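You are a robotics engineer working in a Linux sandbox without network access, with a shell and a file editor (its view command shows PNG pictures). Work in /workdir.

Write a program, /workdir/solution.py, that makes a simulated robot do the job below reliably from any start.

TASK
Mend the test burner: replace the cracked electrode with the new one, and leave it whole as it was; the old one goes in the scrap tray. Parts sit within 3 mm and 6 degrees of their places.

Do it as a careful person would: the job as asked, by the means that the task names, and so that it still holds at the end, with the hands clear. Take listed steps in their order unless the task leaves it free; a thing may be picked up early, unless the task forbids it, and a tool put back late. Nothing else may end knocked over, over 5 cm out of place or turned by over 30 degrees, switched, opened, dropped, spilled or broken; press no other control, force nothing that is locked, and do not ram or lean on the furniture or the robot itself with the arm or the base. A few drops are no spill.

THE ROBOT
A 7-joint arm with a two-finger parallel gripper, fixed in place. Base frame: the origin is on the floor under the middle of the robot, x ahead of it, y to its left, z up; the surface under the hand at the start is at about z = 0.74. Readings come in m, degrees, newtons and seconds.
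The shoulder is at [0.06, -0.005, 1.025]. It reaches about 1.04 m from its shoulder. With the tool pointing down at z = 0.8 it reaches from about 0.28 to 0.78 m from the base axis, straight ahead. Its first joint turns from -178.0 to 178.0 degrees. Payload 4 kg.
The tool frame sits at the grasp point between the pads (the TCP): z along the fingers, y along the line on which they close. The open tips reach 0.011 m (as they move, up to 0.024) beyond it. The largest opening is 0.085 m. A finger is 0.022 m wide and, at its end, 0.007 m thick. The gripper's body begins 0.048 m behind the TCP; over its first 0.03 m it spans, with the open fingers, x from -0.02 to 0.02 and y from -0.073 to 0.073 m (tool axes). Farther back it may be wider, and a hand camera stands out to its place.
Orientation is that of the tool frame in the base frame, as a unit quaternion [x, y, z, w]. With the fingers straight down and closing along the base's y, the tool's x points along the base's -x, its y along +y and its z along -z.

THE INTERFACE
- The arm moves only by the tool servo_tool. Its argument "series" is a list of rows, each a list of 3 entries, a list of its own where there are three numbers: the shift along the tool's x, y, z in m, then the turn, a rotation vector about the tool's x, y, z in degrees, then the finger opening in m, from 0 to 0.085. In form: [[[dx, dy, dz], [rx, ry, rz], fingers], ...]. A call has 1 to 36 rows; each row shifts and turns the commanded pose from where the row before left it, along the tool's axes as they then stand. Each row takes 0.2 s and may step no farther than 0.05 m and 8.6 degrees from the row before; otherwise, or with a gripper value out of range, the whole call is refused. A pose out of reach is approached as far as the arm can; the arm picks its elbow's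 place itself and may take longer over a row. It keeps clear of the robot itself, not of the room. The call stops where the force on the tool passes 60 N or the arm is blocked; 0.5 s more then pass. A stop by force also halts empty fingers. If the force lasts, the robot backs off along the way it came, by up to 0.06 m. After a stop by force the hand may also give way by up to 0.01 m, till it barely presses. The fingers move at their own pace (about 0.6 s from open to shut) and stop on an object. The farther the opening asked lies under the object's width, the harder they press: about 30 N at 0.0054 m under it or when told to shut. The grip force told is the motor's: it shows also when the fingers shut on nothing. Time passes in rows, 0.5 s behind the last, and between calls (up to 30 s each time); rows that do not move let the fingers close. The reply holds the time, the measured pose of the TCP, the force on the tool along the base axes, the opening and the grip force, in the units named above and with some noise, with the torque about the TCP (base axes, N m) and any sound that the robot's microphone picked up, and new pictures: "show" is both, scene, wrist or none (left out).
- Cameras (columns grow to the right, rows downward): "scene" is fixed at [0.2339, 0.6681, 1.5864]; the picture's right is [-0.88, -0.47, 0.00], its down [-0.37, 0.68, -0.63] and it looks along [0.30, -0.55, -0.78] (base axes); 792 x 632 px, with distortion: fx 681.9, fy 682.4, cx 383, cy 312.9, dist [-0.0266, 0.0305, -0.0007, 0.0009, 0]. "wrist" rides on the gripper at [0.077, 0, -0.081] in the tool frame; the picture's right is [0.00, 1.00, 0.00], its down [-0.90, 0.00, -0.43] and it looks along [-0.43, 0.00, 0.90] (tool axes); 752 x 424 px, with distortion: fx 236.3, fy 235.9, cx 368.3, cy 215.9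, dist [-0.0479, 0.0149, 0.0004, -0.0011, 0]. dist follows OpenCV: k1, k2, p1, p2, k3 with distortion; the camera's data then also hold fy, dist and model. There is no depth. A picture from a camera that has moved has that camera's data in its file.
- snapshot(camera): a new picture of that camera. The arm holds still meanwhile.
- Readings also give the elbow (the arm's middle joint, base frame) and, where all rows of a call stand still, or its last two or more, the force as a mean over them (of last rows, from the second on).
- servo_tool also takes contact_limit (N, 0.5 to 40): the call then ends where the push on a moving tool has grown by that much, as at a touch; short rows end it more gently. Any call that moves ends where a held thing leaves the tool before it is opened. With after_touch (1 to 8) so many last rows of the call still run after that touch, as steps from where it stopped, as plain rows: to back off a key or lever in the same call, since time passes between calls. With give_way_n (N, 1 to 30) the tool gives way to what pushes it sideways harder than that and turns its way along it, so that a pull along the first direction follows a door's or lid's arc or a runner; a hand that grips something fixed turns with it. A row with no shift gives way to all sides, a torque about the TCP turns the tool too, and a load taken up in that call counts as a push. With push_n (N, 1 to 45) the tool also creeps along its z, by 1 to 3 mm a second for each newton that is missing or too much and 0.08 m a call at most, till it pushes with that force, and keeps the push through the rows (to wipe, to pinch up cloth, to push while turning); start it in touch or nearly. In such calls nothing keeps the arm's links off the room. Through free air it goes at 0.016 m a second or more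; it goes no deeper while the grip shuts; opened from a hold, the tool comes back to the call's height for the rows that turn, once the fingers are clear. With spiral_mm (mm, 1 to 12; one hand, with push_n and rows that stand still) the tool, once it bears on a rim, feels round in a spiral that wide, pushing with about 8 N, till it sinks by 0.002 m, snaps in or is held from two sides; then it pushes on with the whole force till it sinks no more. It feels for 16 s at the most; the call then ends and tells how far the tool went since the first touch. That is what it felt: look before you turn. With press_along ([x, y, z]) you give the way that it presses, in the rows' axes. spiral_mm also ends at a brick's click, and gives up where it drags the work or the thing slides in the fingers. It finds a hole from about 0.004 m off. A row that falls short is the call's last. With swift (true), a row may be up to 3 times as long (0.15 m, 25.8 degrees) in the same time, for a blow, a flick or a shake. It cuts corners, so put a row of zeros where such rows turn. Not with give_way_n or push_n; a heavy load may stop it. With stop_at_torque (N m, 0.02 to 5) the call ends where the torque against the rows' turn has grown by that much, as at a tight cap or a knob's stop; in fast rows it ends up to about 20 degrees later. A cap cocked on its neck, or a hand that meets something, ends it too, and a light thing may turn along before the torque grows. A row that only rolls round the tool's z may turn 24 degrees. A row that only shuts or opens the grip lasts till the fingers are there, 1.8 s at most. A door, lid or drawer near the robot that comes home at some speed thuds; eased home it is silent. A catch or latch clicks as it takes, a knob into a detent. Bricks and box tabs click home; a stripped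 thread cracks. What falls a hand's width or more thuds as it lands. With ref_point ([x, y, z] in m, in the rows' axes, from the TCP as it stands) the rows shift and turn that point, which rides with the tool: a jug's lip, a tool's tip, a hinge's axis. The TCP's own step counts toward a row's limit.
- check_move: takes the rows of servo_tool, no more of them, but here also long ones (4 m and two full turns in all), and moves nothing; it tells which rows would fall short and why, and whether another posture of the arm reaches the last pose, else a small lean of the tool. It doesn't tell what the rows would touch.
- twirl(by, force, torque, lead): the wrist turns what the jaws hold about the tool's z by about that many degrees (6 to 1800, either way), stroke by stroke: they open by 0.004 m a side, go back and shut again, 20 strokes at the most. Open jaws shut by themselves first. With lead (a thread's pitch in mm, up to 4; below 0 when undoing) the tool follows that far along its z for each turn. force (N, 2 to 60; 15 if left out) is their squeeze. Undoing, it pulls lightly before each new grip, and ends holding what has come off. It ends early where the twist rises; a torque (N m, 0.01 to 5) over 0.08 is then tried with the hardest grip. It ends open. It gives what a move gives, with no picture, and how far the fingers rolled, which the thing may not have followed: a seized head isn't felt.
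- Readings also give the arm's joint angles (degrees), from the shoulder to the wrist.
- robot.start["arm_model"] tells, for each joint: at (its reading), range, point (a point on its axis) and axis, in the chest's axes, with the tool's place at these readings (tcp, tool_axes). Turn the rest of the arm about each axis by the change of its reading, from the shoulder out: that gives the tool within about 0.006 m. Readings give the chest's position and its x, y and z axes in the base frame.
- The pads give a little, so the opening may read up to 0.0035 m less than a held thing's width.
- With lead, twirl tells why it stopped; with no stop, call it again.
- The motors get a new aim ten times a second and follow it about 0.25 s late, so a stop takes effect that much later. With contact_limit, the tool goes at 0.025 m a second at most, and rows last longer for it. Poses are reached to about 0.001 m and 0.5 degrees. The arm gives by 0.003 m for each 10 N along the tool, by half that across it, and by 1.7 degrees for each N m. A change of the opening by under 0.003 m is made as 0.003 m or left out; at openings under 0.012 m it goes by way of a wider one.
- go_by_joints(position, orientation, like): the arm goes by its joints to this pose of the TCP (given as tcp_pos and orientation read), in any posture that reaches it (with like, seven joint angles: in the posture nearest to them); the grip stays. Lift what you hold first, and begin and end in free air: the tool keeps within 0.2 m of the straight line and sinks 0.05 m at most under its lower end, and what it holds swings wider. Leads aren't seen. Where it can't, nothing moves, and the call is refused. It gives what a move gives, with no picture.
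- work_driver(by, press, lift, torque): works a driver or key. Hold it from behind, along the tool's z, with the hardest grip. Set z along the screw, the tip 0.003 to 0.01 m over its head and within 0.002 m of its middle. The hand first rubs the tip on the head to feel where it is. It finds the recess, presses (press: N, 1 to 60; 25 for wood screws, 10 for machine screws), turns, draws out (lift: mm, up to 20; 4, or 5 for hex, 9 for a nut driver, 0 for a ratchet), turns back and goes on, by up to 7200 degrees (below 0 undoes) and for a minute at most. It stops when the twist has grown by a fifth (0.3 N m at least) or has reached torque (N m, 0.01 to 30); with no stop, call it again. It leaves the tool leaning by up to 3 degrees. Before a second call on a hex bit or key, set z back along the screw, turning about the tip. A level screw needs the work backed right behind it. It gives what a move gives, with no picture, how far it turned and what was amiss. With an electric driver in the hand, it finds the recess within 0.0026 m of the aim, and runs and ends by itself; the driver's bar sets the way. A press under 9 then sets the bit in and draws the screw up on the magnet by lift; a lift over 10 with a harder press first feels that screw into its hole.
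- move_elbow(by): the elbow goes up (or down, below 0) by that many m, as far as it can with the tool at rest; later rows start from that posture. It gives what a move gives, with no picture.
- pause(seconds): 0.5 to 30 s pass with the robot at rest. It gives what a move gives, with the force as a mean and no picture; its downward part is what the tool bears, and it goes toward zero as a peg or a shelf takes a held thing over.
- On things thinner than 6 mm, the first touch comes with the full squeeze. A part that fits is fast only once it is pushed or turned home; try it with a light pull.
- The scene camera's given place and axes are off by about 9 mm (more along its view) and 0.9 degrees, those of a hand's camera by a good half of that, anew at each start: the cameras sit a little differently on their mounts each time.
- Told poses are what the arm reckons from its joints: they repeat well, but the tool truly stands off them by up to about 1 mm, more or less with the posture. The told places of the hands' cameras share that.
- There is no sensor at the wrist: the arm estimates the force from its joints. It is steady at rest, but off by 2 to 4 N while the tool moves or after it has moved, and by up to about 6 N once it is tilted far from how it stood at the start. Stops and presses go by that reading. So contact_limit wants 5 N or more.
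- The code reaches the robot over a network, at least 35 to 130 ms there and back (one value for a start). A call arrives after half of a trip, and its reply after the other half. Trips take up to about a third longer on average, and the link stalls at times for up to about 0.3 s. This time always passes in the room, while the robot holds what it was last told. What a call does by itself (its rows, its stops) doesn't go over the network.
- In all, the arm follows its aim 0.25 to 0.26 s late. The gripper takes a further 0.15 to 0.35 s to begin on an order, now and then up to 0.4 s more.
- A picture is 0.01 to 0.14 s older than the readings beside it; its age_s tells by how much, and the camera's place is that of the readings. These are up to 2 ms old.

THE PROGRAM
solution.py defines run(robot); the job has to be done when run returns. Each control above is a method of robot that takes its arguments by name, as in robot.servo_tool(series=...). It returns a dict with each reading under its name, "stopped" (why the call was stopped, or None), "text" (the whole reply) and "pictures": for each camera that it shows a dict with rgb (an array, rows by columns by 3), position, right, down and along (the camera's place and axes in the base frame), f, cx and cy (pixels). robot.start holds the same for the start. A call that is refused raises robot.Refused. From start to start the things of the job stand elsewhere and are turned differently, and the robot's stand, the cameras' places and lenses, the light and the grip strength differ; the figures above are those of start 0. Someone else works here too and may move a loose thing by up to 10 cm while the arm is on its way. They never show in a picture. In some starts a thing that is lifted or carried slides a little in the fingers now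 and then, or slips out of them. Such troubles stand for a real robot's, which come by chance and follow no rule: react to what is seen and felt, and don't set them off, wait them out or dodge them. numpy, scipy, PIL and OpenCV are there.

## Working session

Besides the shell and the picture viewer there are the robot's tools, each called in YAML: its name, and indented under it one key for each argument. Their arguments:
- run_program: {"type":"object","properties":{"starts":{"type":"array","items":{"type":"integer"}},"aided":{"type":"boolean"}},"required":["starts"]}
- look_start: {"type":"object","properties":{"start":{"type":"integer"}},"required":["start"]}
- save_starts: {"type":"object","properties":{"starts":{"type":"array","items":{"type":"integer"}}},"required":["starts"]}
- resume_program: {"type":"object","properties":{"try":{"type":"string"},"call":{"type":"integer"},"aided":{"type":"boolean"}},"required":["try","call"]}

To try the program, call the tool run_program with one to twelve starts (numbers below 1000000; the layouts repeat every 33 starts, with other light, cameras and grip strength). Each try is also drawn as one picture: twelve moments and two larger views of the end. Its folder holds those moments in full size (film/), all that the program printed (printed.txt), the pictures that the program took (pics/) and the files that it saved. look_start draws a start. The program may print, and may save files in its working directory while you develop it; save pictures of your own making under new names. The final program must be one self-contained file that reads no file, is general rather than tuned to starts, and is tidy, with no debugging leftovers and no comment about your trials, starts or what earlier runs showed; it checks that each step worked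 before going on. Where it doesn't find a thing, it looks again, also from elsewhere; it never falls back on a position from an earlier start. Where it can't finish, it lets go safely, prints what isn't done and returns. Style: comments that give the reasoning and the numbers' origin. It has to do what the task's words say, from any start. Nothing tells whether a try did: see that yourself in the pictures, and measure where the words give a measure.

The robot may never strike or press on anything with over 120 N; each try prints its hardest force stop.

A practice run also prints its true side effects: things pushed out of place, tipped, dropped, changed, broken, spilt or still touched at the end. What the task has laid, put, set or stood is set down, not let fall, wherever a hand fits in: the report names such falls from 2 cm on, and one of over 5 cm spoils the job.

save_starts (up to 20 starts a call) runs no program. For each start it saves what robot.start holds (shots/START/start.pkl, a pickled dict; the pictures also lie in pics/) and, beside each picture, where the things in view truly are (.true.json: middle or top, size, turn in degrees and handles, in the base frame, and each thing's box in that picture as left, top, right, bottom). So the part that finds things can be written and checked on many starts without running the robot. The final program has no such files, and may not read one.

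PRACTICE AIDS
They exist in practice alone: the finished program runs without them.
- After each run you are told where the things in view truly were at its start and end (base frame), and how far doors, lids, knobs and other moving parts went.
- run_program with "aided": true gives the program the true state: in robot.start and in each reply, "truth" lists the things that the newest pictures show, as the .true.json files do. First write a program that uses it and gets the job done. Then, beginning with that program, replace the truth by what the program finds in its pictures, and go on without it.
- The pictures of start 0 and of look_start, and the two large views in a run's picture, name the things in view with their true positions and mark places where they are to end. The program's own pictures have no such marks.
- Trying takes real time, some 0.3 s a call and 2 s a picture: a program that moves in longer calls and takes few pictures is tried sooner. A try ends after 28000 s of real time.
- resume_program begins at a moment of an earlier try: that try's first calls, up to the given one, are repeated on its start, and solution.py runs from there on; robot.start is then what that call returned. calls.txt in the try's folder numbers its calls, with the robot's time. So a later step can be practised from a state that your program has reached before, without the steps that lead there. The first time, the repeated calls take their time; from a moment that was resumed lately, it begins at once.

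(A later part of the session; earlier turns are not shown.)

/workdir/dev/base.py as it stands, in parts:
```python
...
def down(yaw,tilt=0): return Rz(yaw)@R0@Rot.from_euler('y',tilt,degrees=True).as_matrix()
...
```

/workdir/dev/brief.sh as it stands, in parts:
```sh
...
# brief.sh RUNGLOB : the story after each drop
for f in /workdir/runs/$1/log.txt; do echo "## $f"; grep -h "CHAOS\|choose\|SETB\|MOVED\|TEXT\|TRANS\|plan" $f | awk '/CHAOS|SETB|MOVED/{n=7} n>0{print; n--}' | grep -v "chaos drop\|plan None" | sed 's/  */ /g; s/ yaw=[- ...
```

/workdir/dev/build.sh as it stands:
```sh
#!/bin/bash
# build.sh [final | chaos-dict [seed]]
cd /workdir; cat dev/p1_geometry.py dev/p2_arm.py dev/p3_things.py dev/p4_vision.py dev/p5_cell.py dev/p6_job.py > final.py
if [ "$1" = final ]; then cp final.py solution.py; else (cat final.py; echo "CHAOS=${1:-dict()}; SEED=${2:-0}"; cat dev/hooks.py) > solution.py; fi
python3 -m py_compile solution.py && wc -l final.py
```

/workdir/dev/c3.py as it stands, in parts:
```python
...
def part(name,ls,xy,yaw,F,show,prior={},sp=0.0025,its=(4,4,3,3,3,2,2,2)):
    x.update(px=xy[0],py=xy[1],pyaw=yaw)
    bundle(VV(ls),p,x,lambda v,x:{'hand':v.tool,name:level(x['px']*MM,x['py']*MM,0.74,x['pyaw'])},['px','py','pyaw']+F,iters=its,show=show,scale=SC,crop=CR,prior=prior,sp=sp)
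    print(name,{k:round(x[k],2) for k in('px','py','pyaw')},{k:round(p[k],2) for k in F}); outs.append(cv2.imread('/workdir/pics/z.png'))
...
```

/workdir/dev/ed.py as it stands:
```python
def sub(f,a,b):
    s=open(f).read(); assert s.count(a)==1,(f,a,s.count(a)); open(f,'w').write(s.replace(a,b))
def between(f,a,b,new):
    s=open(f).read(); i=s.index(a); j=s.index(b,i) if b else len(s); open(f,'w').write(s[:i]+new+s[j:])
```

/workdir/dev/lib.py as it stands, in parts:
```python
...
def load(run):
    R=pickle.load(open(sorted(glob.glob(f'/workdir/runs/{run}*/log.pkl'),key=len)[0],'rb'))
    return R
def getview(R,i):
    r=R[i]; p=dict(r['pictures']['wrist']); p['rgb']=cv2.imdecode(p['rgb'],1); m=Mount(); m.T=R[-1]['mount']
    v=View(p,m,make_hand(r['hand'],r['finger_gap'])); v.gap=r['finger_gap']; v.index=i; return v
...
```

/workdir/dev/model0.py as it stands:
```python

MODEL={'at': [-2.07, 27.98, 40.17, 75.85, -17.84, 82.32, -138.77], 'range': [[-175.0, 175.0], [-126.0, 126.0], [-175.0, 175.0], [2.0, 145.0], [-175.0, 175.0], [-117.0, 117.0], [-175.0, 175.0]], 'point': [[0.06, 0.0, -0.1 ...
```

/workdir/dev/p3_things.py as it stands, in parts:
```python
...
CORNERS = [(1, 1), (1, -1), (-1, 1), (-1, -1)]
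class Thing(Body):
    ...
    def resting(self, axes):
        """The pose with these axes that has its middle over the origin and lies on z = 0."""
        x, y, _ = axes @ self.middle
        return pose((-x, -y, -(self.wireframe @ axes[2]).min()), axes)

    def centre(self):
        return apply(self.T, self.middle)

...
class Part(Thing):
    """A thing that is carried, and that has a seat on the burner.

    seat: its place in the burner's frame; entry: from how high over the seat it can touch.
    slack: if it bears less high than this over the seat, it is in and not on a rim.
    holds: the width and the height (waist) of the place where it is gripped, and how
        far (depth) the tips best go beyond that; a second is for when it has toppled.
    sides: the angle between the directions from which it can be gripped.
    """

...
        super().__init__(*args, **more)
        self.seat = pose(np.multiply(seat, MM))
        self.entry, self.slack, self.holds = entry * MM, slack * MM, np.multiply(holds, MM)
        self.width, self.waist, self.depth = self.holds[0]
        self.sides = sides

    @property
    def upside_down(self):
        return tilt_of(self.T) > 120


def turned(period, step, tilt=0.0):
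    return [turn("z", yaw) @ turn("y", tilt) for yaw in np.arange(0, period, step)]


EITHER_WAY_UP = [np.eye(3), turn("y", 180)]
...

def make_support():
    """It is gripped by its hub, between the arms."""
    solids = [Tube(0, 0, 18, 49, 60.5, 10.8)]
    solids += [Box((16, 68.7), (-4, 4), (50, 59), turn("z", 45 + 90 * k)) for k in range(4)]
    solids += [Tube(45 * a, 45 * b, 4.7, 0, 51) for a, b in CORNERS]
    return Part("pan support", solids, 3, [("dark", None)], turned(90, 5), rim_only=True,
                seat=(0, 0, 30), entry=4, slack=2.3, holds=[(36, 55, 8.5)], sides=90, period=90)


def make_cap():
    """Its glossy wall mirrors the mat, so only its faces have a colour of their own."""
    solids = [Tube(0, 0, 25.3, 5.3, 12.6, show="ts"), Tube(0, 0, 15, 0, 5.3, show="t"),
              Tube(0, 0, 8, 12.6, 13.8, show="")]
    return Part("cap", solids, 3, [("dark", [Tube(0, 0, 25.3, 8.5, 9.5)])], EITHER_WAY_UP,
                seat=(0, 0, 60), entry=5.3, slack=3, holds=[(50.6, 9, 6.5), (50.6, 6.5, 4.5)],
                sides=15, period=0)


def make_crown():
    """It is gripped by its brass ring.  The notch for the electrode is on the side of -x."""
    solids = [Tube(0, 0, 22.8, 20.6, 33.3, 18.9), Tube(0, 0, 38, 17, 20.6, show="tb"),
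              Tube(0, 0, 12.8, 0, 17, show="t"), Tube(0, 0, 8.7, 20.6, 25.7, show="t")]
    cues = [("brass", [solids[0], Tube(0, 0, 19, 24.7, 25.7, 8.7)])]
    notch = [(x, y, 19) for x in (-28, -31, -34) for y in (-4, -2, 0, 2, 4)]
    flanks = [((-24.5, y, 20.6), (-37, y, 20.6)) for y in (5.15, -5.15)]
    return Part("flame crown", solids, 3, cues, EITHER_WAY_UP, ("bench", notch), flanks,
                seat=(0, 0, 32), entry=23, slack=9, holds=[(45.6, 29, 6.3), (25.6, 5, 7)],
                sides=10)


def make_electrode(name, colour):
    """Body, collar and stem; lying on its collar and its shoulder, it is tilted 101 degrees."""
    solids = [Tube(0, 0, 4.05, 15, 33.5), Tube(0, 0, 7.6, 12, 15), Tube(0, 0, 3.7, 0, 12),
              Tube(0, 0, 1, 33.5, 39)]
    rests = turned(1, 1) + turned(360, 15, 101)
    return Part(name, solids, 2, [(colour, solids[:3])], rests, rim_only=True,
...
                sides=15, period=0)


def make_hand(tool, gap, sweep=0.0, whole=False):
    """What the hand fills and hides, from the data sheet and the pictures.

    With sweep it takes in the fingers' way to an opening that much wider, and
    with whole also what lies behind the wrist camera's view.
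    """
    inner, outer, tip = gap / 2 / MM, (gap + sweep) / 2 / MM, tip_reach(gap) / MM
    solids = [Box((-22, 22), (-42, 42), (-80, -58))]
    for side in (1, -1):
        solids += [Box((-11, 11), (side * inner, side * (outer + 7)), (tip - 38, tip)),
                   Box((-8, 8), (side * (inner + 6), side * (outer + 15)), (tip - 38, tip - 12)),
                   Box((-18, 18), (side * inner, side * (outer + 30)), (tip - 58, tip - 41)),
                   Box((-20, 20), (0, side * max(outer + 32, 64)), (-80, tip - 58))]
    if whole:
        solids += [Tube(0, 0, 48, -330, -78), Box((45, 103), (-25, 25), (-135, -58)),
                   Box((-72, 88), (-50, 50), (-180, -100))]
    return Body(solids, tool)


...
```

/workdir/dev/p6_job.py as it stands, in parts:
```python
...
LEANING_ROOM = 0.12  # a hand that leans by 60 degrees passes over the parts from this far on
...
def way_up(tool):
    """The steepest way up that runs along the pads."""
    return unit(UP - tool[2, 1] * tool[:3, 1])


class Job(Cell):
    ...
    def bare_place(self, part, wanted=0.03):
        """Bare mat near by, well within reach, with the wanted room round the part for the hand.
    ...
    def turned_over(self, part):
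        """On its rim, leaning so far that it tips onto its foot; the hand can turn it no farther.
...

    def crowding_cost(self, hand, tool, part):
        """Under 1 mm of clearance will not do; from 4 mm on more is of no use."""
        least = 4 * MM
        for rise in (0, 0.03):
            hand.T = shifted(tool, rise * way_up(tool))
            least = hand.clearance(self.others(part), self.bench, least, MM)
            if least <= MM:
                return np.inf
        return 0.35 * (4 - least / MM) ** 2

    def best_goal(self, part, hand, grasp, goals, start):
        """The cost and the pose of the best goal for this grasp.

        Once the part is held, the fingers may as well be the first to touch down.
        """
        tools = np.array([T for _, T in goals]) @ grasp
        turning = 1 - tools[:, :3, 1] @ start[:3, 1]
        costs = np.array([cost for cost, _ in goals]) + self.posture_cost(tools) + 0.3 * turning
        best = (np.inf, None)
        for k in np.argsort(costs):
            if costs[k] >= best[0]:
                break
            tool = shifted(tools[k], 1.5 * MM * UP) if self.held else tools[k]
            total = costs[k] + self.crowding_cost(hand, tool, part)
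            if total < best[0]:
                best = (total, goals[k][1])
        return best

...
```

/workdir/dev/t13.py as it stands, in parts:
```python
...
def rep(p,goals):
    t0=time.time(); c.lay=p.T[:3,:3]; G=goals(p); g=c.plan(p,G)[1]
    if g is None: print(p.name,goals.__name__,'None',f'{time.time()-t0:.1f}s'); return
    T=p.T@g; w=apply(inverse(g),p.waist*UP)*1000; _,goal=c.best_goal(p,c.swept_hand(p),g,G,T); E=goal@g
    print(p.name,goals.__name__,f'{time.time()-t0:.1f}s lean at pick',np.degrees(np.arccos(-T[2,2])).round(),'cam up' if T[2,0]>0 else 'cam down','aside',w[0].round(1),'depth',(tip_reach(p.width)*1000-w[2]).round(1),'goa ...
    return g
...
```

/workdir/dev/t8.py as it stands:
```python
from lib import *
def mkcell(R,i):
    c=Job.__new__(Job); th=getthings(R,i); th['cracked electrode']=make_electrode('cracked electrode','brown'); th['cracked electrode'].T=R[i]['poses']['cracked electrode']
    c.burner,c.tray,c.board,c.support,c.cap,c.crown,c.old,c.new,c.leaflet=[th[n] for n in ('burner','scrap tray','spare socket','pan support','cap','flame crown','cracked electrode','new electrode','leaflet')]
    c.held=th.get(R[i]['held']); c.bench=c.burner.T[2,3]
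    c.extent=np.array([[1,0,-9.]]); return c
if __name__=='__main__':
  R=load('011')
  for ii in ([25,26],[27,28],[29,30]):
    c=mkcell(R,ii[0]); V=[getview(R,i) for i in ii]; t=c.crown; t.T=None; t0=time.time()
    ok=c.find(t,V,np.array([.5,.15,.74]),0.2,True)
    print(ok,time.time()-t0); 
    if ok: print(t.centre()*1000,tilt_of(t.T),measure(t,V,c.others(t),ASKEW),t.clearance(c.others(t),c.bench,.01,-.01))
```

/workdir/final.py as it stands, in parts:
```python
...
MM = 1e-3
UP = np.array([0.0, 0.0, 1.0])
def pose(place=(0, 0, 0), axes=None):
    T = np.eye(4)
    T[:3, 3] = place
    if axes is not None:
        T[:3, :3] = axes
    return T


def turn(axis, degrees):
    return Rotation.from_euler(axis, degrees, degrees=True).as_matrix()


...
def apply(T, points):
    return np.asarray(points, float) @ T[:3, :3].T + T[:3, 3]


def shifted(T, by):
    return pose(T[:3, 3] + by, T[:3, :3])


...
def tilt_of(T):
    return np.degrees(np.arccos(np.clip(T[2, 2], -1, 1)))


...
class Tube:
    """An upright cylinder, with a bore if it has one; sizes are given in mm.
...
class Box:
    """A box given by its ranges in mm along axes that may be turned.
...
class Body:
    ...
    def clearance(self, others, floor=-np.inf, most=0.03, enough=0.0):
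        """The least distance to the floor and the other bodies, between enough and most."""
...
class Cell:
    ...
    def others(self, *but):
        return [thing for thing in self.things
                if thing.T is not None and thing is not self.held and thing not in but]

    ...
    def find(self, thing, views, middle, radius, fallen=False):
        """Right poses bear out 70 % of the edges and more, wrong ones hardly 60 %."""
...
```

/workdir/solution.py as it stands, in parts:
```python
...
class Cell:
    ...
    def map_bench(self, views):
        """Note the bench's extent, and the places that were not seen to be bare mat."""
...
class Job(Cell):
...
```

View /workdir/pics/z.png

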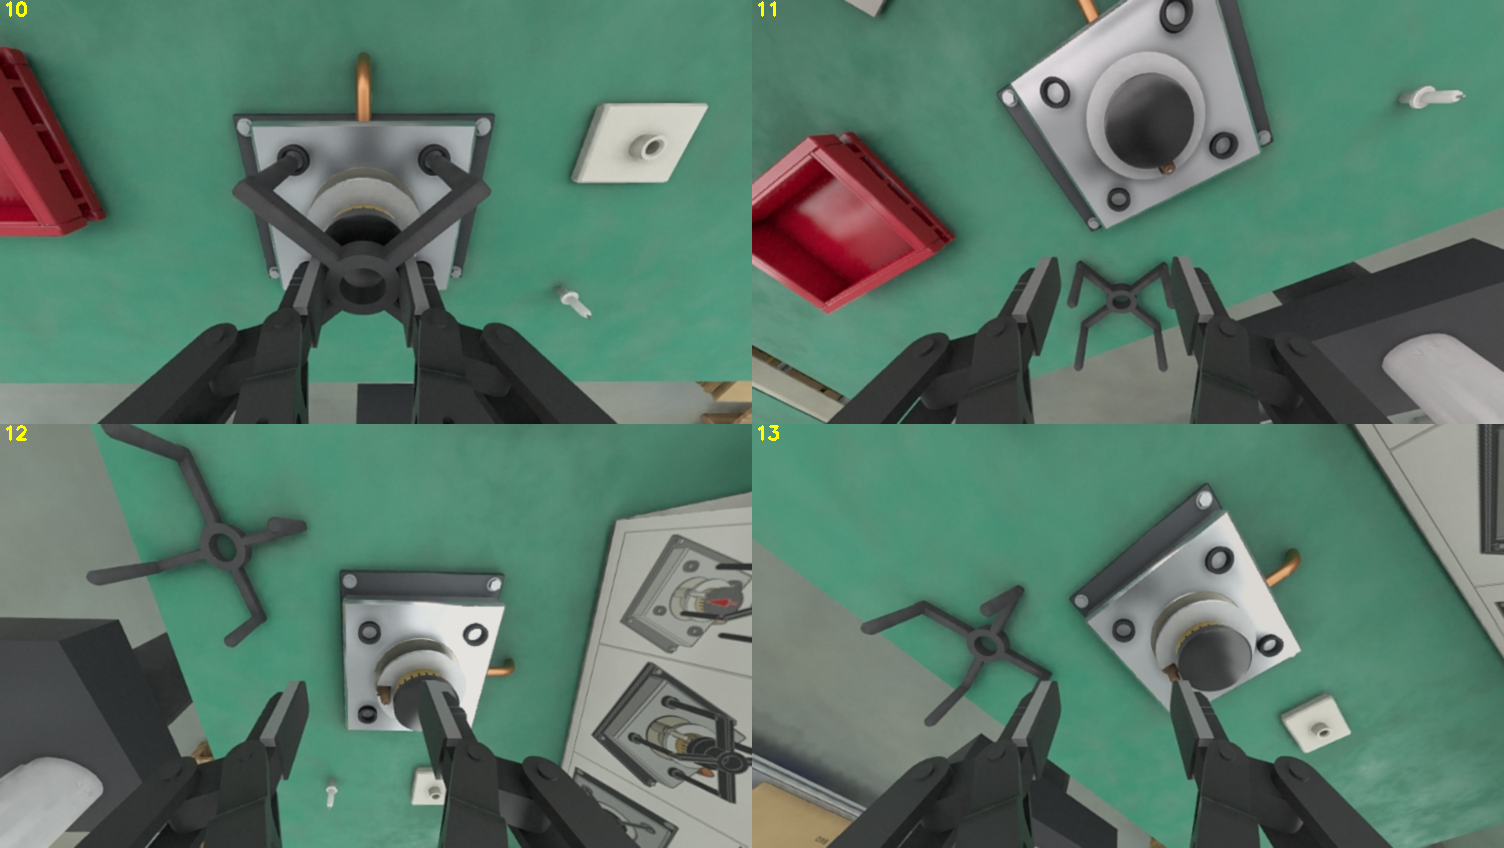

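```bash
cd /workdir/dev; grep -n "waist\|holds" p[2-6]*.py hooks.py t13.py | cut -c1-170
```

```text
p3_things.py:54:    holds: the width and the height (waist) of the place where it is gripped, and how
p3_things.py:59:    def __init__(self, *args, seat, entry, slack, holds, sides, **more):
p3_things.py:62:        self.entry, self.slack, self.holds = entry * MM, slack * MM, np.multiply(holds, MM)
p3_things.py:63:        self.width, self.waist, self.depth = self.holds[0]
p3_things.py:129:                seat=(0, 0, 30), entry=4, slack=2.3, holds=[(36, 55, 8.5)], sides=90, period=90)
p3_things.py:137:                seat=(0, 0, 60), entry=5.3, slack=3, holds=[(50.6, 9, 6.5), (50.6, 6.5, 4.5)],
p3_things.py:149:                seat=(0, 0, 32), entry=23, slack=9, holds=[(45.6, 29, 6.3), (25.6, 5, 7)],
p3_things.py:159:                seat=(-31, 0, 33), entry=12.3, slack=9, holds=[(8.1, 28, 8), (15.2, 13.5, 6)],
p6_job.py:14:    turns = np.array([pose(part.waist * UP, tool_axes(yaw, lean)) for yaw in yaws for lean in leans])
p6_job.py:232:        for goals, hold in itertools.product(ways, part.holds[::-1 if part.upside_down else 1]):
p6_job.py:233:            part.width, part.waist, part.depth = hold
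p6_job.py:274:        self.in_hand[1, 3] -= apply(self.in_hand, part.waist * UP)[1]
hooks.py:97:    T=p.T@r; l,y=lean_and_yaw(T[:3,:3]); w=apply(inverse(r),p.waist*UP)*1000
hooks.py:103:    th=j.held; H=j.in_hand; _say('grip',th.name,[v.index],' '.join(f'{s:.2f}' for s in _S.pop('ws',[])),_fmt(th.T),f"inhand waist={apply(H,th.waist*UP)*1000}
t13.py:9:    T=p.T@g; w=apply(inverse(g),p.waist*UP)*1000; _,goal=c.best_goal(p,c.swept_hand(p),g,G,T); E=goal@g
```

```bash
cd /workdir/dev; python3 - <<'E'
from ed import *
between('p3_things.py','    holds: the width','    sides: the angle','''    holds: places to grip it, each with its width, its middle (waist) and how far the
        tips best go beyond that (depth).  All but the first are for when it has toppled.
''')
sub('p3_things.py','''        self.entry, self.slack, self.holds = entry * MM, slack * MM, np.multiply(holds, MM)
        self.width, self.waist, self.depth = self.holds[0]
        self.sides = sides
''','''        self.entry, self.slack, self.sides = entry * MM, slack * MM, sides
        self.holds = [[np.multiply(size, MM) for size in hold] for hold in holds]
        self.width, self.waist, self.depth = self.holds[0]
''')
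between('p3_things.py','def make_support','def make_hand','''def make_support():
    """It is gripped by its hub, between the arms.  On its side it is tilted 88 degrees."""
    solids = [Tube(0, 0, 18, 49, 60.5, 10.8)]
    solids += [Box((16, 68.7), (-4, 4), (50, 59), turn("z", 45 + 90 * k)) for k in range(4)]
    solids += [Tube(45 * a, 45 * b, 4.7, 0, 51) for a, b in CORNERS]
    rests = turned(90, 5) + turned(90, 5, 180) + turned(360, 8, 88)
    holds = [(36, (0, 0, 55), 8.5)] + [(9.4, (45 * a, 45 * b, 22), 10) for a, b in CORNERS]
    return Part("pan support", solids, 3, [("dark", None)], rests, rim_only=True, period=90,
                seat=(0, 0, 30), entry=4, slack=2.3, holds=holds, sides=90)


def make_cap():
    """Its glossy wall mirrors the mat, so only its faces have a colour of their own."""
    solids = [Tube(0, 0, 25.3, 5.3, 12.6, show="ts"), Tube(0, 0, 15, 0, 5.3, show="t"),
              Tube(0, 0, 8, 12.6, 13.8, show="")]
    cues = [("dark", [Tube(0, 0, 25.3, 8.5, 9.5)])]
    holds = [(50.6, (0, 0, 9), 6.5), (50.6, (0, 0, 6.5), 4.5)]
    return Part("cap", solids, 3, cues, EITHER_WAY_UP, period=0,
                seat=(0, 0, 60), entry=5.3, slack=3, holds=holds, sides=15)


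def make_crown():
    """It is gripped by its brass ring.  The notch for the electrode is on the side of -x."""
    solids = [Tube(0, 0, 22.8, 20.6, 33.3, 18.9), Tube(0, 0, 38, 17, 20.6, show="tb"),
              Tube(0, 0, 12.8, 0, 17, show="t"), Tube(0, 0, 8.7, 20.6, 25.7, show="t")]
    cues = [("brass", [solids[0], Tube(0, 0, 19, 24.7, 25.7, 8.7)])]
    notch = [(x, y, 19) for x in (-28, -31, -34) for y in (-4, -2, 0, 2, 4)]
    flanks = [((-24.5, y, 20.6), (-37, y, 20.6)) for y in (5.15, -5.15)]
    holds = [(45.6, (0, 0, 29), 6.3), (25.6, (0, 0, 5), 7)]
    return Part("flame crown", solids, 3, cues, EITHER_WAY_UP, ("bench", notch), flanks,
                seat=(0, 0, 32), entry=23, slack=9, holds=holds, sides=10)


def make_electrode(name, colour):
    """Body, collar and stem; lying on its collar and its shoulder, it is tilted 101 degrees."""
    solids = [Tube(0, 0, 4.05, 15, 33.5), Tube(0, 0, 7.6, 12, 15), Tube(0, 0, 3.7, 0, 12),
              Tube(0, 0, 1, 33.5, 39)]
    rests = turned(1, 1) + turned(360, 15, 101)
    holds = [(8.1, (0, 0, 28), 8), (15.2, (0, 0, 13.5), 6)]
    return Part(name, solids, 2, [(colour, solids[:3])], rests, rim_only=True, period=0,
                seat=(-31, 0, 33), entry=12.3, slack=9, holds=holds, sides=15)


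''')
sub('p6_job.py','pose(part.waist * UP, tool_axes','pose(part.waist, tool_axes')
sub('p6_job.py','apply(self.in_hand, part.waist * UP)','apply(self.in_hand, part.waist)')
sub('hooks.py','p.waist*UP','p.waist'); sub('hooks.py','th.waist*UP','th.waist'); sub('t13.py','p.waist*UP','p.waist')
E
cat > t19.py <<'E'
from t13 import *
p=c.support
for ii in ((11,12),(13,14)):
    V=[getview(R,i) for i in ii]; p.T=None; t0=time.time(); print(c.find(p,V,V[0].hand.T[:3,3],0.2,True),p.T is not None and (p.centre(),tilt_of(p.T)),time.time()-t0)
def allways(p):
    for g in (c.turned_over if p.upside_down else c.on_bench,c.laid_handy):
        for h in p.holds[::-1 if p.upside_down else 1]:
            p.width,p.waist,p.depth=h; print(h[1],end=' ')
            if rep(p,g) is not None: return
allways(p)
for yaw in (0,90,180,270):
    p.T=shifted(p.resting(turn('z',yaw)@turn('y',88)),apply(c.burner.T,(-0.1,-0.3,0))); print(yaw); allways(p)
E
python3 t19.py 034_start49 12
```

```text
True (array([0.36, 0.31, 0.77]), np.float64(179.87600151310056)) 15.912133932113647
True (array([0.36, 0.31, 0.77]), np.float64(179.8142682391476)) 14.900974750518799
[-0.04 -0.04  0.02] pan support turned_over 1.5s lean at pick 40.0 cam up aside 0.0 depth 10.0 goal tilt 70.0 lean 70.0 strain 0.9 0.56 [-154.38  204.39   46.7 ]
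0
[0.   0.   0.06] pan support on_bench 0.3s lean at pick 33.0 cam down aside -7.5 depth 8.5 goal tilt 0.0 lean 55.0 strain 0.37 0.69 [ -20.39 -339.98    0.  ]
90
[0.   0.   0.06] pan support on_bench 0.6s lean at pick 33.0 cam down aside -7.5 depth 8.5 goal tilt 0.0 lean 55.0 strain 0.52 0.69 [ -20.39 -339.98    0.  ]
180
[0.   0.   0.06] pan support on_bench None 0.1s
[0.04 0.04 0.02] pan support on_bench None 0.1s
[ 0.04 -0.04  0.02] pan support on_bench None 0.1s
[-0.04  0.04  0.02] pan support on_bench 0.2s lean at pick 28.0 cam down aside 0.0 depth 10.0 goal tilt 0.0 lean 60.0 strain 0.98 0.9 [ -20.39 -339.98    0.  ]
270
[0.   0.   0.06] pan support on_bench 0.5s lean at pick 63.0 cam up aside 0.0 depth 8.5 goal tilt 0.0 lean 25.0 strain 1.0 0.42 [ -20.39 -339.98    0.  ]
```

```bash
cd /workdir/dev; python3 - <<'E'
from ed import *
between('p6_job.py','    def turned_over','    # -- planning','''    def turned_over(self, part):
        """Half way to upright, as the hand can turn it no farther.

        The support then lies on its side.  The others lean so far that they tip
        onto their foot: the cap's middle passes over its rim's edge at 85 degrees.
        """
        place, spins = self.bare_place(part, LEANING_ROOM), turned(360, part.sides)
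        return [((tilt - 60) / 3, shifted(part.resting(axes @ spin), place))
                for tilt in ([88] if part is self.support else [80, 75, 70, 60])
                for axes in turned(360, 30, tilt) for spin in spins]

''')
E
./build.sh "dict(**{'pan support':0.8},max=2,each=2)" 5
```

```text
1757 final.py
```

run_program:
  starts: [49]
  aided: true

```text
start 49: the program ran to its end; ended at 640 s after 240 calls; force stops 0; side effects: none; picture: runs/035_start49/film.png
truly, at the start (base frame, m): new electrode middle [0.43, 0.005, 0.759], turned 119.0 degrees; flame crown middle [0.52, 0.2, 0.789], turned 180.0 degrees; enamel cap middle [0.52, 0.2, 0.807], turned -90.0 degrees; pan support middle [0.52, 0.2, 0.801], turned -90.0 degrees; cracked electrode middle [0.489, 0.2, 0.792], turned -90.0 degrees; scrap tray top [0.57, 0.5, 0.746], turned -90.0 degrees; electrode board middle [0.57, 0.0, 0.749], turned -90.0 degrees; leaflet middle [0.81, 0.151, 0.873], turned -77.0 degrees
truly, at the end (base frame, m): new electrode middle [0.489, 0.2, 0.792], turned 116.0 degrees; flame crown middle [0.52, 0.2, 0.789], turned 179.0 degrees; enamel cap middle [0.52, 0.2, 0.807], turned -90.0 degrees; pan support middle [0.52, 0.2, 0.801], turned -90.0 degrees; cracked electrode middle [0.571, 0.502, 0.765], turned -29.0 degrees; scrap tray top [0.57, 0.5, 0.746], turned -90.0 degrees; electrode board middle [0.57, 0.0, 0.749], turned -90.0 degrees; leaflet middle [0.81, 0.151, 0.873], turned -77.0 degrees; scrap tray middle [0.57, 0.5, 0.757], turned -90.0 degrees
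chaos pan support
Trying again: chaos drop.
chaos pan support
Trying again: chaos drop.
The burner is whole again with the new electrode; the old one is in the scrap tray.
```

```bash
cd /workdir; ls runs | tail -3; sed 's/  */ /g; s/c[0-9]* p/p/; s/cpu=[0-9]*//' runs/035_start49/log.txt | grep "CHAOS\|choose.*True\|SETB\|MOVED\|TEXT\|TRANS\|plan\|lowered\|MISS" | awk '/CHAOS/{n=1} /TRANSFER cap/{n=0} n' | cut -c1-160
```

```text
034_start50
034_start51
035_start49
 104.5 p10 CHAOS drop pan support uvz=[-41.5 47.3 83.06] yaw=-0.0 tilt=0.2
 106.5 p10 SETBACK travel chaos drop
 194.1 p16 choose pan support True uvz=[-30.73 38.16 16.76] yaw=38.6 tilt=19.1 ERR=[0.13 0.13 0.56] true yaw=-51.0 tilt=19
 231.4 p18 choose pan support True uvz=[-30.7 38.45 16.91] yaw=38.7 tilt=19.1 ERR=[0.12 0.4 0.7 ] true yaw=-51.0 tilt=19
 231.4 p18 === TRANSFER pan support on_bench 
 231.4 p18 plan w=36 rel yaw=277 lean=19 aside=-0.0 depth=8.5 strain=0.42
 259.5 p22 CHAOS drop pan support uvz=[-48.12 58.1 39.13] yaw=38.7 tilt=16.7
 261.7 p22 SETBACK travel chaos drop
 275.2 p24 choose pan support True uvz=[-34.19 50.2 16.51] yaw=40.6 tilt=19.2 ERR=[ 0.29 -0.05 0.28] true yaw=-49.0 tilt=19
 275.2 p24 === TRANSFER pan support on_bench 
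 275.2 p24 plan w=36 rel yaw=277 lean=19 aside=-0.0 depth=8.5 strain=0.42
 331.2 p29 lowered to uvz=[-139.73 160.23 0. ] yaw=40.6 tilt=0.0 height=0.4 force [-0.8, -2.1, -1.4]
```

```bash
cd /workdir/dev; cat model0.py | cut -c1-300 | head -5; cat > mkresume.py <<'E'
# mkresume.py RUN picture doubted-name : appends the believed state to solution.py (dev only)
from t8 import *
import model0,base64,zlib
R=load(sys.argv[1]); i=int(sys.argv[2]); c=mkcell(R,7); c.map_bench([getview(R,k) for k in range(7)])
S=dict(poses={k:None if v is None else v.tolist() for k,v in R[i]['poses'].items()},mount=R[-1]['mount'].tolist(),bench=float(R[-1]['bench']),extent=c.extent.tolist(),nb=np.int16(c.not_bare.data*1000).tolist(),model=model0.MODEL,doubted=sys.argv[3])
blob=base64.b64encode(zlib.compress(repr(S).encode())).decode()
open('/workdir/solution.py','a').write(f'''
import base64,zlib
_ST=eval(zlib.decompress(base64.b64decode("{blob}")))
_init2=Job.__init__
def _init3(self,robot):
    robot.start["arm_model"]=_ST["model"]; _init2(self,robot)
    for t in self.things:
        T=_ST["poses"].get(t.name); t.T=None if T is None else np.array(T)
        if t.name==_ST["doubted"]: self.doubted=t
    self.mount.T=np.array(_ST["mount"]); self.bench=_ST["bench"]; self.extent=np.array(_ST["extent"]); self.not_bare=cKDTree(np.array(_ST["nb"])/1000); self.surveyed=True
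    self.arm.opening=self.arm.gap
    if self.doubted.T is not None: self.doubted.T=shifted(self.doubted.T,[0,0,-0.04])
Job.__init__=_init3
''')
E
./build.sh; python3 mkresume.py 034_start49 10 "pan support"; python3 -m py_compile ../solution.py
```

```text
MODEL={'at': [-2.07, 27.98, 40.17, 75.85, -17.84, 82.32, -138.77], 'range': [[-175.0, 175.0], [-126.0, 126.0], [-175.0, 175.0], [2.0, 145.0], [-175.0, 175.0], [-117.0, 117.0], [-175.0, 175.0]], 'point': [[0.06, 0.0, -0.1284], [0.0598, -0.0054, 0.0], [0.1582, -0.0153, 0.1858], [0.2606, -0.0141, 0.369
1757 final.py
```

resume_program:
  try: "034_start49"
  call: 35
  aided: true

```text
start 49: the program ran to its end; ended at 116 s after 0 calls; force stops 0; side effects: none; picture: runs/036_start49/film.png
truly, at the start (base frame, m): new electrode middle [0.43, 0.005, 0.759], turned 119.0 degrees; flame crown middle [0.52, 0.2, 0.789], turned 180.0 degrees; enamel cap middle [0.52, 0.2, 0.807], turned -90.0 degrees; pan support middle [0.52, 0.2, 0.801], turned -90.0 degrees; cracked electrode middle [0.489, 0.2, 0.792], turned -90.0 degrees; scrap tray top [0.57, 0.5, 0.746], turned -90.0 degrees; electrode board middle [0.57, 0.0, 0.749], turned -90.0 degrees; leaflet middle [0.81, 0.151, 0.873], turned -77.0 degrees
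truly, at the end (base frame, m): new electrode middle [0.43, 0.005, 0.759], turned 119.0 degrees; flame crown middle [0.52, 0.2, 0.789], turned 180.0 degrees; enamel cap middle [0.52, 0.2, 0.807], turned -90.0 degrees; pan support middle [0.355, 0.308, 0.77], turned -120.0 degrees; cracked electrode middle [0.489, 0.2, 0.792], turned -90.0 degrees; scrap tray top [0.57, 0.5, 0.746], turned -90.0 degrees; scrap tray middle [0.57, 0.5, 0.757], turned -90.0 degrees; electrode board middle [0.57, 0.0, 0.749], turned -90.0 degrees; leaflet middle [0.81, 0.151, 0.873], turned -77.0 degrees
_CH['rng']=np.random.default_rng(int(abs(self.robot.start['joint angles'][0]*1e3+self.robot.start['pictures']['wrist']['f']*1e3))+SEED)
                                                                                                            ~~~~~~~~~~~~~~~~~~~~~~~~~~~~^^^^^^^^^
KeyError: 'wrist'
```

```bash
cd /workdir/dev; sed -i "s/self.robot.start\['pictures'\]\['wrist'\]\['f'\]/self.robot.start.get('pictures',{}).get('wrist',{}).get('f',0)/" hooks.py; ./build.sh; python3 mkresume.py 034_start49 10 "pan support"
```

```text
1757 final.py
```

resume_program:
  try: "034_start49"
  call: 35
  aided: true

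```text
start 49: the program ran to its end; ended at 1371 s after 348 calls; force stops 0; side effects: none; picture: runs/037_start49/film.png
truly, at the start (base frame, m): new electrode middle [0.43, 0.005, 0.759], turned 119.0 degrees; flame crown middle [0.52, 0.2, 0.789], turned 180.0 degrees; enamel cap middle [0.52, 0.2, 0.807], turned -90.0 degrees; pan support middle [0.52, 0.2, 0.801], turned -90.0 degrees; cracked electrode middle [0.489, 0.2, 0.792], turned -90.0 degrees; scrap tray top [0.57, 0.5, 0.746], turned -90.0 degrees; electrode board middle [0.57, 0.0, 0.749], turned -90.0 degrees; leaflet middle [0.81, 0.151, 0.873], turned -77.0 degrees
truly, at the end (base frame, m): new electrode middle [0.43, 0.005, 0.759], turned 119.0 degrees; flame crown middle [0.52, 0.2, 0.789], turned 180.0 degrees; enamel cap middle [0.52, 0.2, 0.807], turned -90.0 degrees; pan support middle [0.387, 0.335, 0.791], turned -180.0 degrees; cracked electrode middle [0.489, 0.2, 0.792], turned -90.0 degrees; scrap tray top [0.57, 0.5, 0.746], turned -90.0 degrees; scrap tray middle [0.57, 0.5, 0.757], turned -90.0 degrees; electrode board middle [0.57, 0.0, 0.749], turned -90.0 degrees
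Trying again: the fingers met something on the way to the pan support.
Trying again: the fingers met something on the way to the pan support.
Trying again: the fingers met something on the way to the pan support.
Trying again: the fingers met something on the way to the pan support.
Trying again: the fingers met something on the way to the pan support.
Trying again: the fingers met something on the way to the pan support.
Trying again: the fingers met something on the way to the pan support.
Trying again: the fingers met something on the way to the pan support.
Trying again: the fingers met something on the way to the pan support.
Trying again: the fingers met something on the way to the pan support.
Trying again: the fingers met something on the way to the pan support.
Trying again: the fingers met something on the way to the pan support.
Trying again: the fingers met something on the way to the pan support.
Trying again: the fingers met something on the way to the pan support.
Trying again: the fingers met something on the way to the pan support.
Trying again: the fingers met something on the way to the pan support.
Trying again: the fingers met something on the way to the pan support.
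Trying again: the fingers met something on the way to the pan support.
Trying again: the fingers met something on the way to the pan support.
Trying again: the fingers met something on the way to the pan support.
Trying again: the fingers met something on the way to the pan support.
Trying again: the fingers met something on the way to the pan support.
Trying again: the fingers met something on the way to the pan support.
Trying again: the fingers met something on the way to the pan support.
Trying again: the fingers met something on the way to the pan support.
Trying again: the fingers met something on the way to the pan support.
Trying again: the fingers met something on the way to the pan support.
Trying again: the fingers met something on the way to the pan support.
Trying again: the fingers met something on the way to the pan support.
Stopped, since too many steps went amiss. Not done: the cracked electrode is not in the scrap tray; the new electrode is not on the burner; the pan support is not on the burner.
```

```bash
cd /workdir; sed 's/  */ /g; s/cpu=[0-9]*//' runs/037_start49/log.txt | grep "CHAOS\|choose.*True\|SETB\|MOVED\|TEXT\|TRANS\|plan\|lowered\|MISS\|grip" | head -22 | cut -c1-200
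```

```text
 123.3 c4 p1 choose pan support True uvz=[-164.58 107.97 60.78] yaw=-119.7 tilt=180.0 ERR=[0.38 0. 0.55] true yaw=-120.0 tilt=180
 146.5 c8 p3 choose pan support True uvz=[-164.73 108.4 60.64] yaw=-119.7 tilt=180.0 ERR=[0.2 0.46 0.42] true yaw=-120.0 tilt=180
 146.5 c8 p3 === TRANSFER pan support on_bench 
 146.5 c8 p3 plan None
 146.5 c8 p3 plan None
 146.5 c8 p3 plan None
 146.5 c8 p3 plan None
 146.5 c8 p3 plan None
 146.5 c8 p3 plan w=9 rel yaw=276 lean=35 aside=-0.0 depth=10.0 strain=0.26
 168.7 c17 p6 grip pan support [6] 0.76 uvz=[-164.89 108.59 60.33] yaw=-29.7 tilt=179.8 inhand waist=[ 0.59 0.23 14.44] gap=0.01 ERR=[0.13 0.54 0.11] true yaw=-120.0 tilt=180
 171.2 c19 p7 grip pan support [7] 0.74 0.81 0.41 0.31 uvz=[-164.98 108.66 68. ] yaw=-29.7 tilt=179.9 inhand waist=[ 0.61 0.34 14.36] gap=0.01 ERR=[-0.09 0.72 -0.22] true yaw=-120.0 tilt=180
 182.4 c21 p7 TEXT out of reach, approached as far as the arm can: row 1
 183.2 c22 p7 MISS 1.7 {'step': 0.015} [0.3, -2.6, 4.2]
 183.9 c23 p8 grip pan support [8] 0.24 0.24 0.25 0.28 uvz=[-130.47 158.55 63.99] yaw=154.4 tilt=89.4 inhand waist=[ 0.81 0.17 13.89] gap=0.01 ERR=[-7.56 -0.12 7.32] true yaw=180.0 tilt=90
 187.9 c25 p8 lowered to uvz=[-129.81 159.92 49.67] yaw=89.9 tilt=88.0 height=-0.3 force [-0.7, -3.0, 1.8]
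 206.3 c33 p10 choose pan support True uvz=[-129.43 159.75 49.81] yaw=87.5 tilt=87.7 ERR=[0.24 0.05 0.05] true yaw=180.0 tilt=88
 206.3 c33 p10 === TRANSFER pan support on_bench 
 206.3 c33 p10 plan w=36 rel yaw=218 lean=28 aside=9.0 depth=8.5 strain=0.76
 235.6 c39 p12 SETBACK pick the fingers met something on the way to the pan support
 248.0 c44 p14 choose pan support True uvz=[-129.78 158.82 49.76] yaw=88.6 tilt=87.9 ERR=[ 0.07 1.14 -0.09] true yaw=180.0 tilt=88
 248.0 c44 p14 === TRANSFER pan support on_bench 
 248.0 c44 p14 plan w=36 rel yaw=217 lean=28 aside=9.0 depth=8.5 strain=0.77
```

```bash
cd /workdir/dev; python3 - <<'E'
from ed import *
between('p6_job.py','    def crowding_cost','    def best_goal','''    def crowding_cost(self, hand, tool, part, grasp):
        """Under 1 mm of clearance will not do; from 4 mm on more is of no use.

        Once the part is held, the fingers may as well be the first to touch down.
        """
        up, least = way_up(tool), 4 * MM
        for rise in (1.5 * MM if self.held else 0, 0.03):
            hand.T = shifted(tool, rise * up)
            least = hand.clearance(self.others(part), self.bench, least, MM)
            if least <= MM:
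                return np.inf
        for rise in (0.01, 0.02, 0.035) if self.held else (0, 0.01, 0.02, 0.035):
            hand.T = part.T @ grasp @ pose(rise * up @ tool[:3, :3])
            if hand.clearance([part], most=MM) < (0 if self.held else MM):
                return np.inf
        return 0.35 * (4 - least / MM) ** 2

''')
sub('p6_job.py','''        """The cost and the pose of the best goal for this grasp.

        Once the part is held, the fingers may as well be the first to touch down.
        """
''','''        """The cost and the pose of the best goal for this grasp."""
''')
sub('p6_job.py','''            tool = shifted(tools[k], 1.5 * MM * UP) if self.held else tools[k]
            total = costs[k] + self.crowding_cost(hand, tool, part)
''','''            total = costs[k] + self.crowding_cost(hand, tools[k], part, grasp)
''')
sub('p6_job.py','''            total = costs[k] + self.crowding_cost(hand, tool, part)
            hand.T = tool
            if total + bounds[k] - costs[k] < best[0] and hand.clearance([part], most=MM) >= MM:
''','''            total = costs[k] + self.crowding_cost(hand, tool, part, poses[k])
            if total + bounds[k] - costs[k] < best[0]:
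''')
s=open('t19.py').read()
a=s.index('for ii in'); b=s.index('def allways')
s=s[:a]+"p.T=pose((0.3555,0.308,0.8006),turn('z',-119.7)@turn('y',180))\n"+s[b:]
s=s.replace('(0,90,180,270)','(0,45,90,135,180,225,270,315)').replace('(-0.1,-0.3,0)','(-0.13,0.16,0)')
open('t19.py','w').write(s)
E
timeout 550 python3 t19.py 034_start49 12 | grep -v None | cut -c1-200
```

```text
(no output)
```

```bash
cd /workdir/dev; ls; cat build.sh; cat t19.py; wc -l p?_*.py; ps aux | grep python | head
```

```text
base.py
brief.sh
build.sh
c1.py
c2.py
c3.py
cal009.pkl
calib.py
e1.py
e2.py
e3.py
e4.py
e5.py
e6.py
e7.py
ed.py
fit1.pkl
fit2.pkl
fit3.pkl
hooks.py
lib.py
mkresume.py
model0.py
mont.py
p1_geometry.py
p1_old.py
p2_arm.py
p3_things.py
p4_vision.py
p5_cell.py
p6_job.py
rel.py
show.py
slides.py
t0.py
t1.py
t10.py
t11.py
t12.py
t13.py
t14.py
t15.py
t16.py
t17.py
t18.py
t19.py
t2.py
t3.py
t4.py
t5.py
t6.py
t7.py
t8.py
t9.py
#!/bin/bash
# build.sh [final | chaos-dict [seed]]
cd /workdir; cat dev/p1_geometry.py dev/p2_arm.py dev/p3_things.py dev/p4_vision.py dev/p5_cell.py dev/p6_job.py > final.py
if [ "$1" = final ]; then cp final.py solution.py; else (cat final.py; echo "CHAOS=${1:-dict()}; SEED=${2:-0}"; cat dev/hooks.py) > solution.py; fi
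python3 -m py_compile solution.py && wc -l final.py
from t13 import *
p=c.support
p.T=pose((0.3555,0.308,0.8006),turn('z',-119.7)@turn('y',180))
def allways(p):
    for g in (c.turned_over if p.upside_down else c.on_bench,c.laid_handy):
        for h in p.holds[::-1 if p.upside_down else 1]:
            p.width,p.waist,p.depth=h; print(h[1],end=' ')
            if rep(p,g) is not None: return
allways(p)
for yaw in (0,45,90,135,180,225,270,315):
    p.T=shifted(p.resting(turn('z',yaw)@turn('y',88)),apply(c.burner.T,(-0.13,0.16,0))); print(yaw); allways(p)
  254 p1_geometry.py
  202 p1_old.py
  211 p2_arm.py
  192 p3_things.py
  328 p4_vision.py
  356 p5_cell.py
  418 p6_job.py
 1961 total
agent     7319  0.0  0.0   4320  2652 ?        S    03:30   0:00 grep python
```

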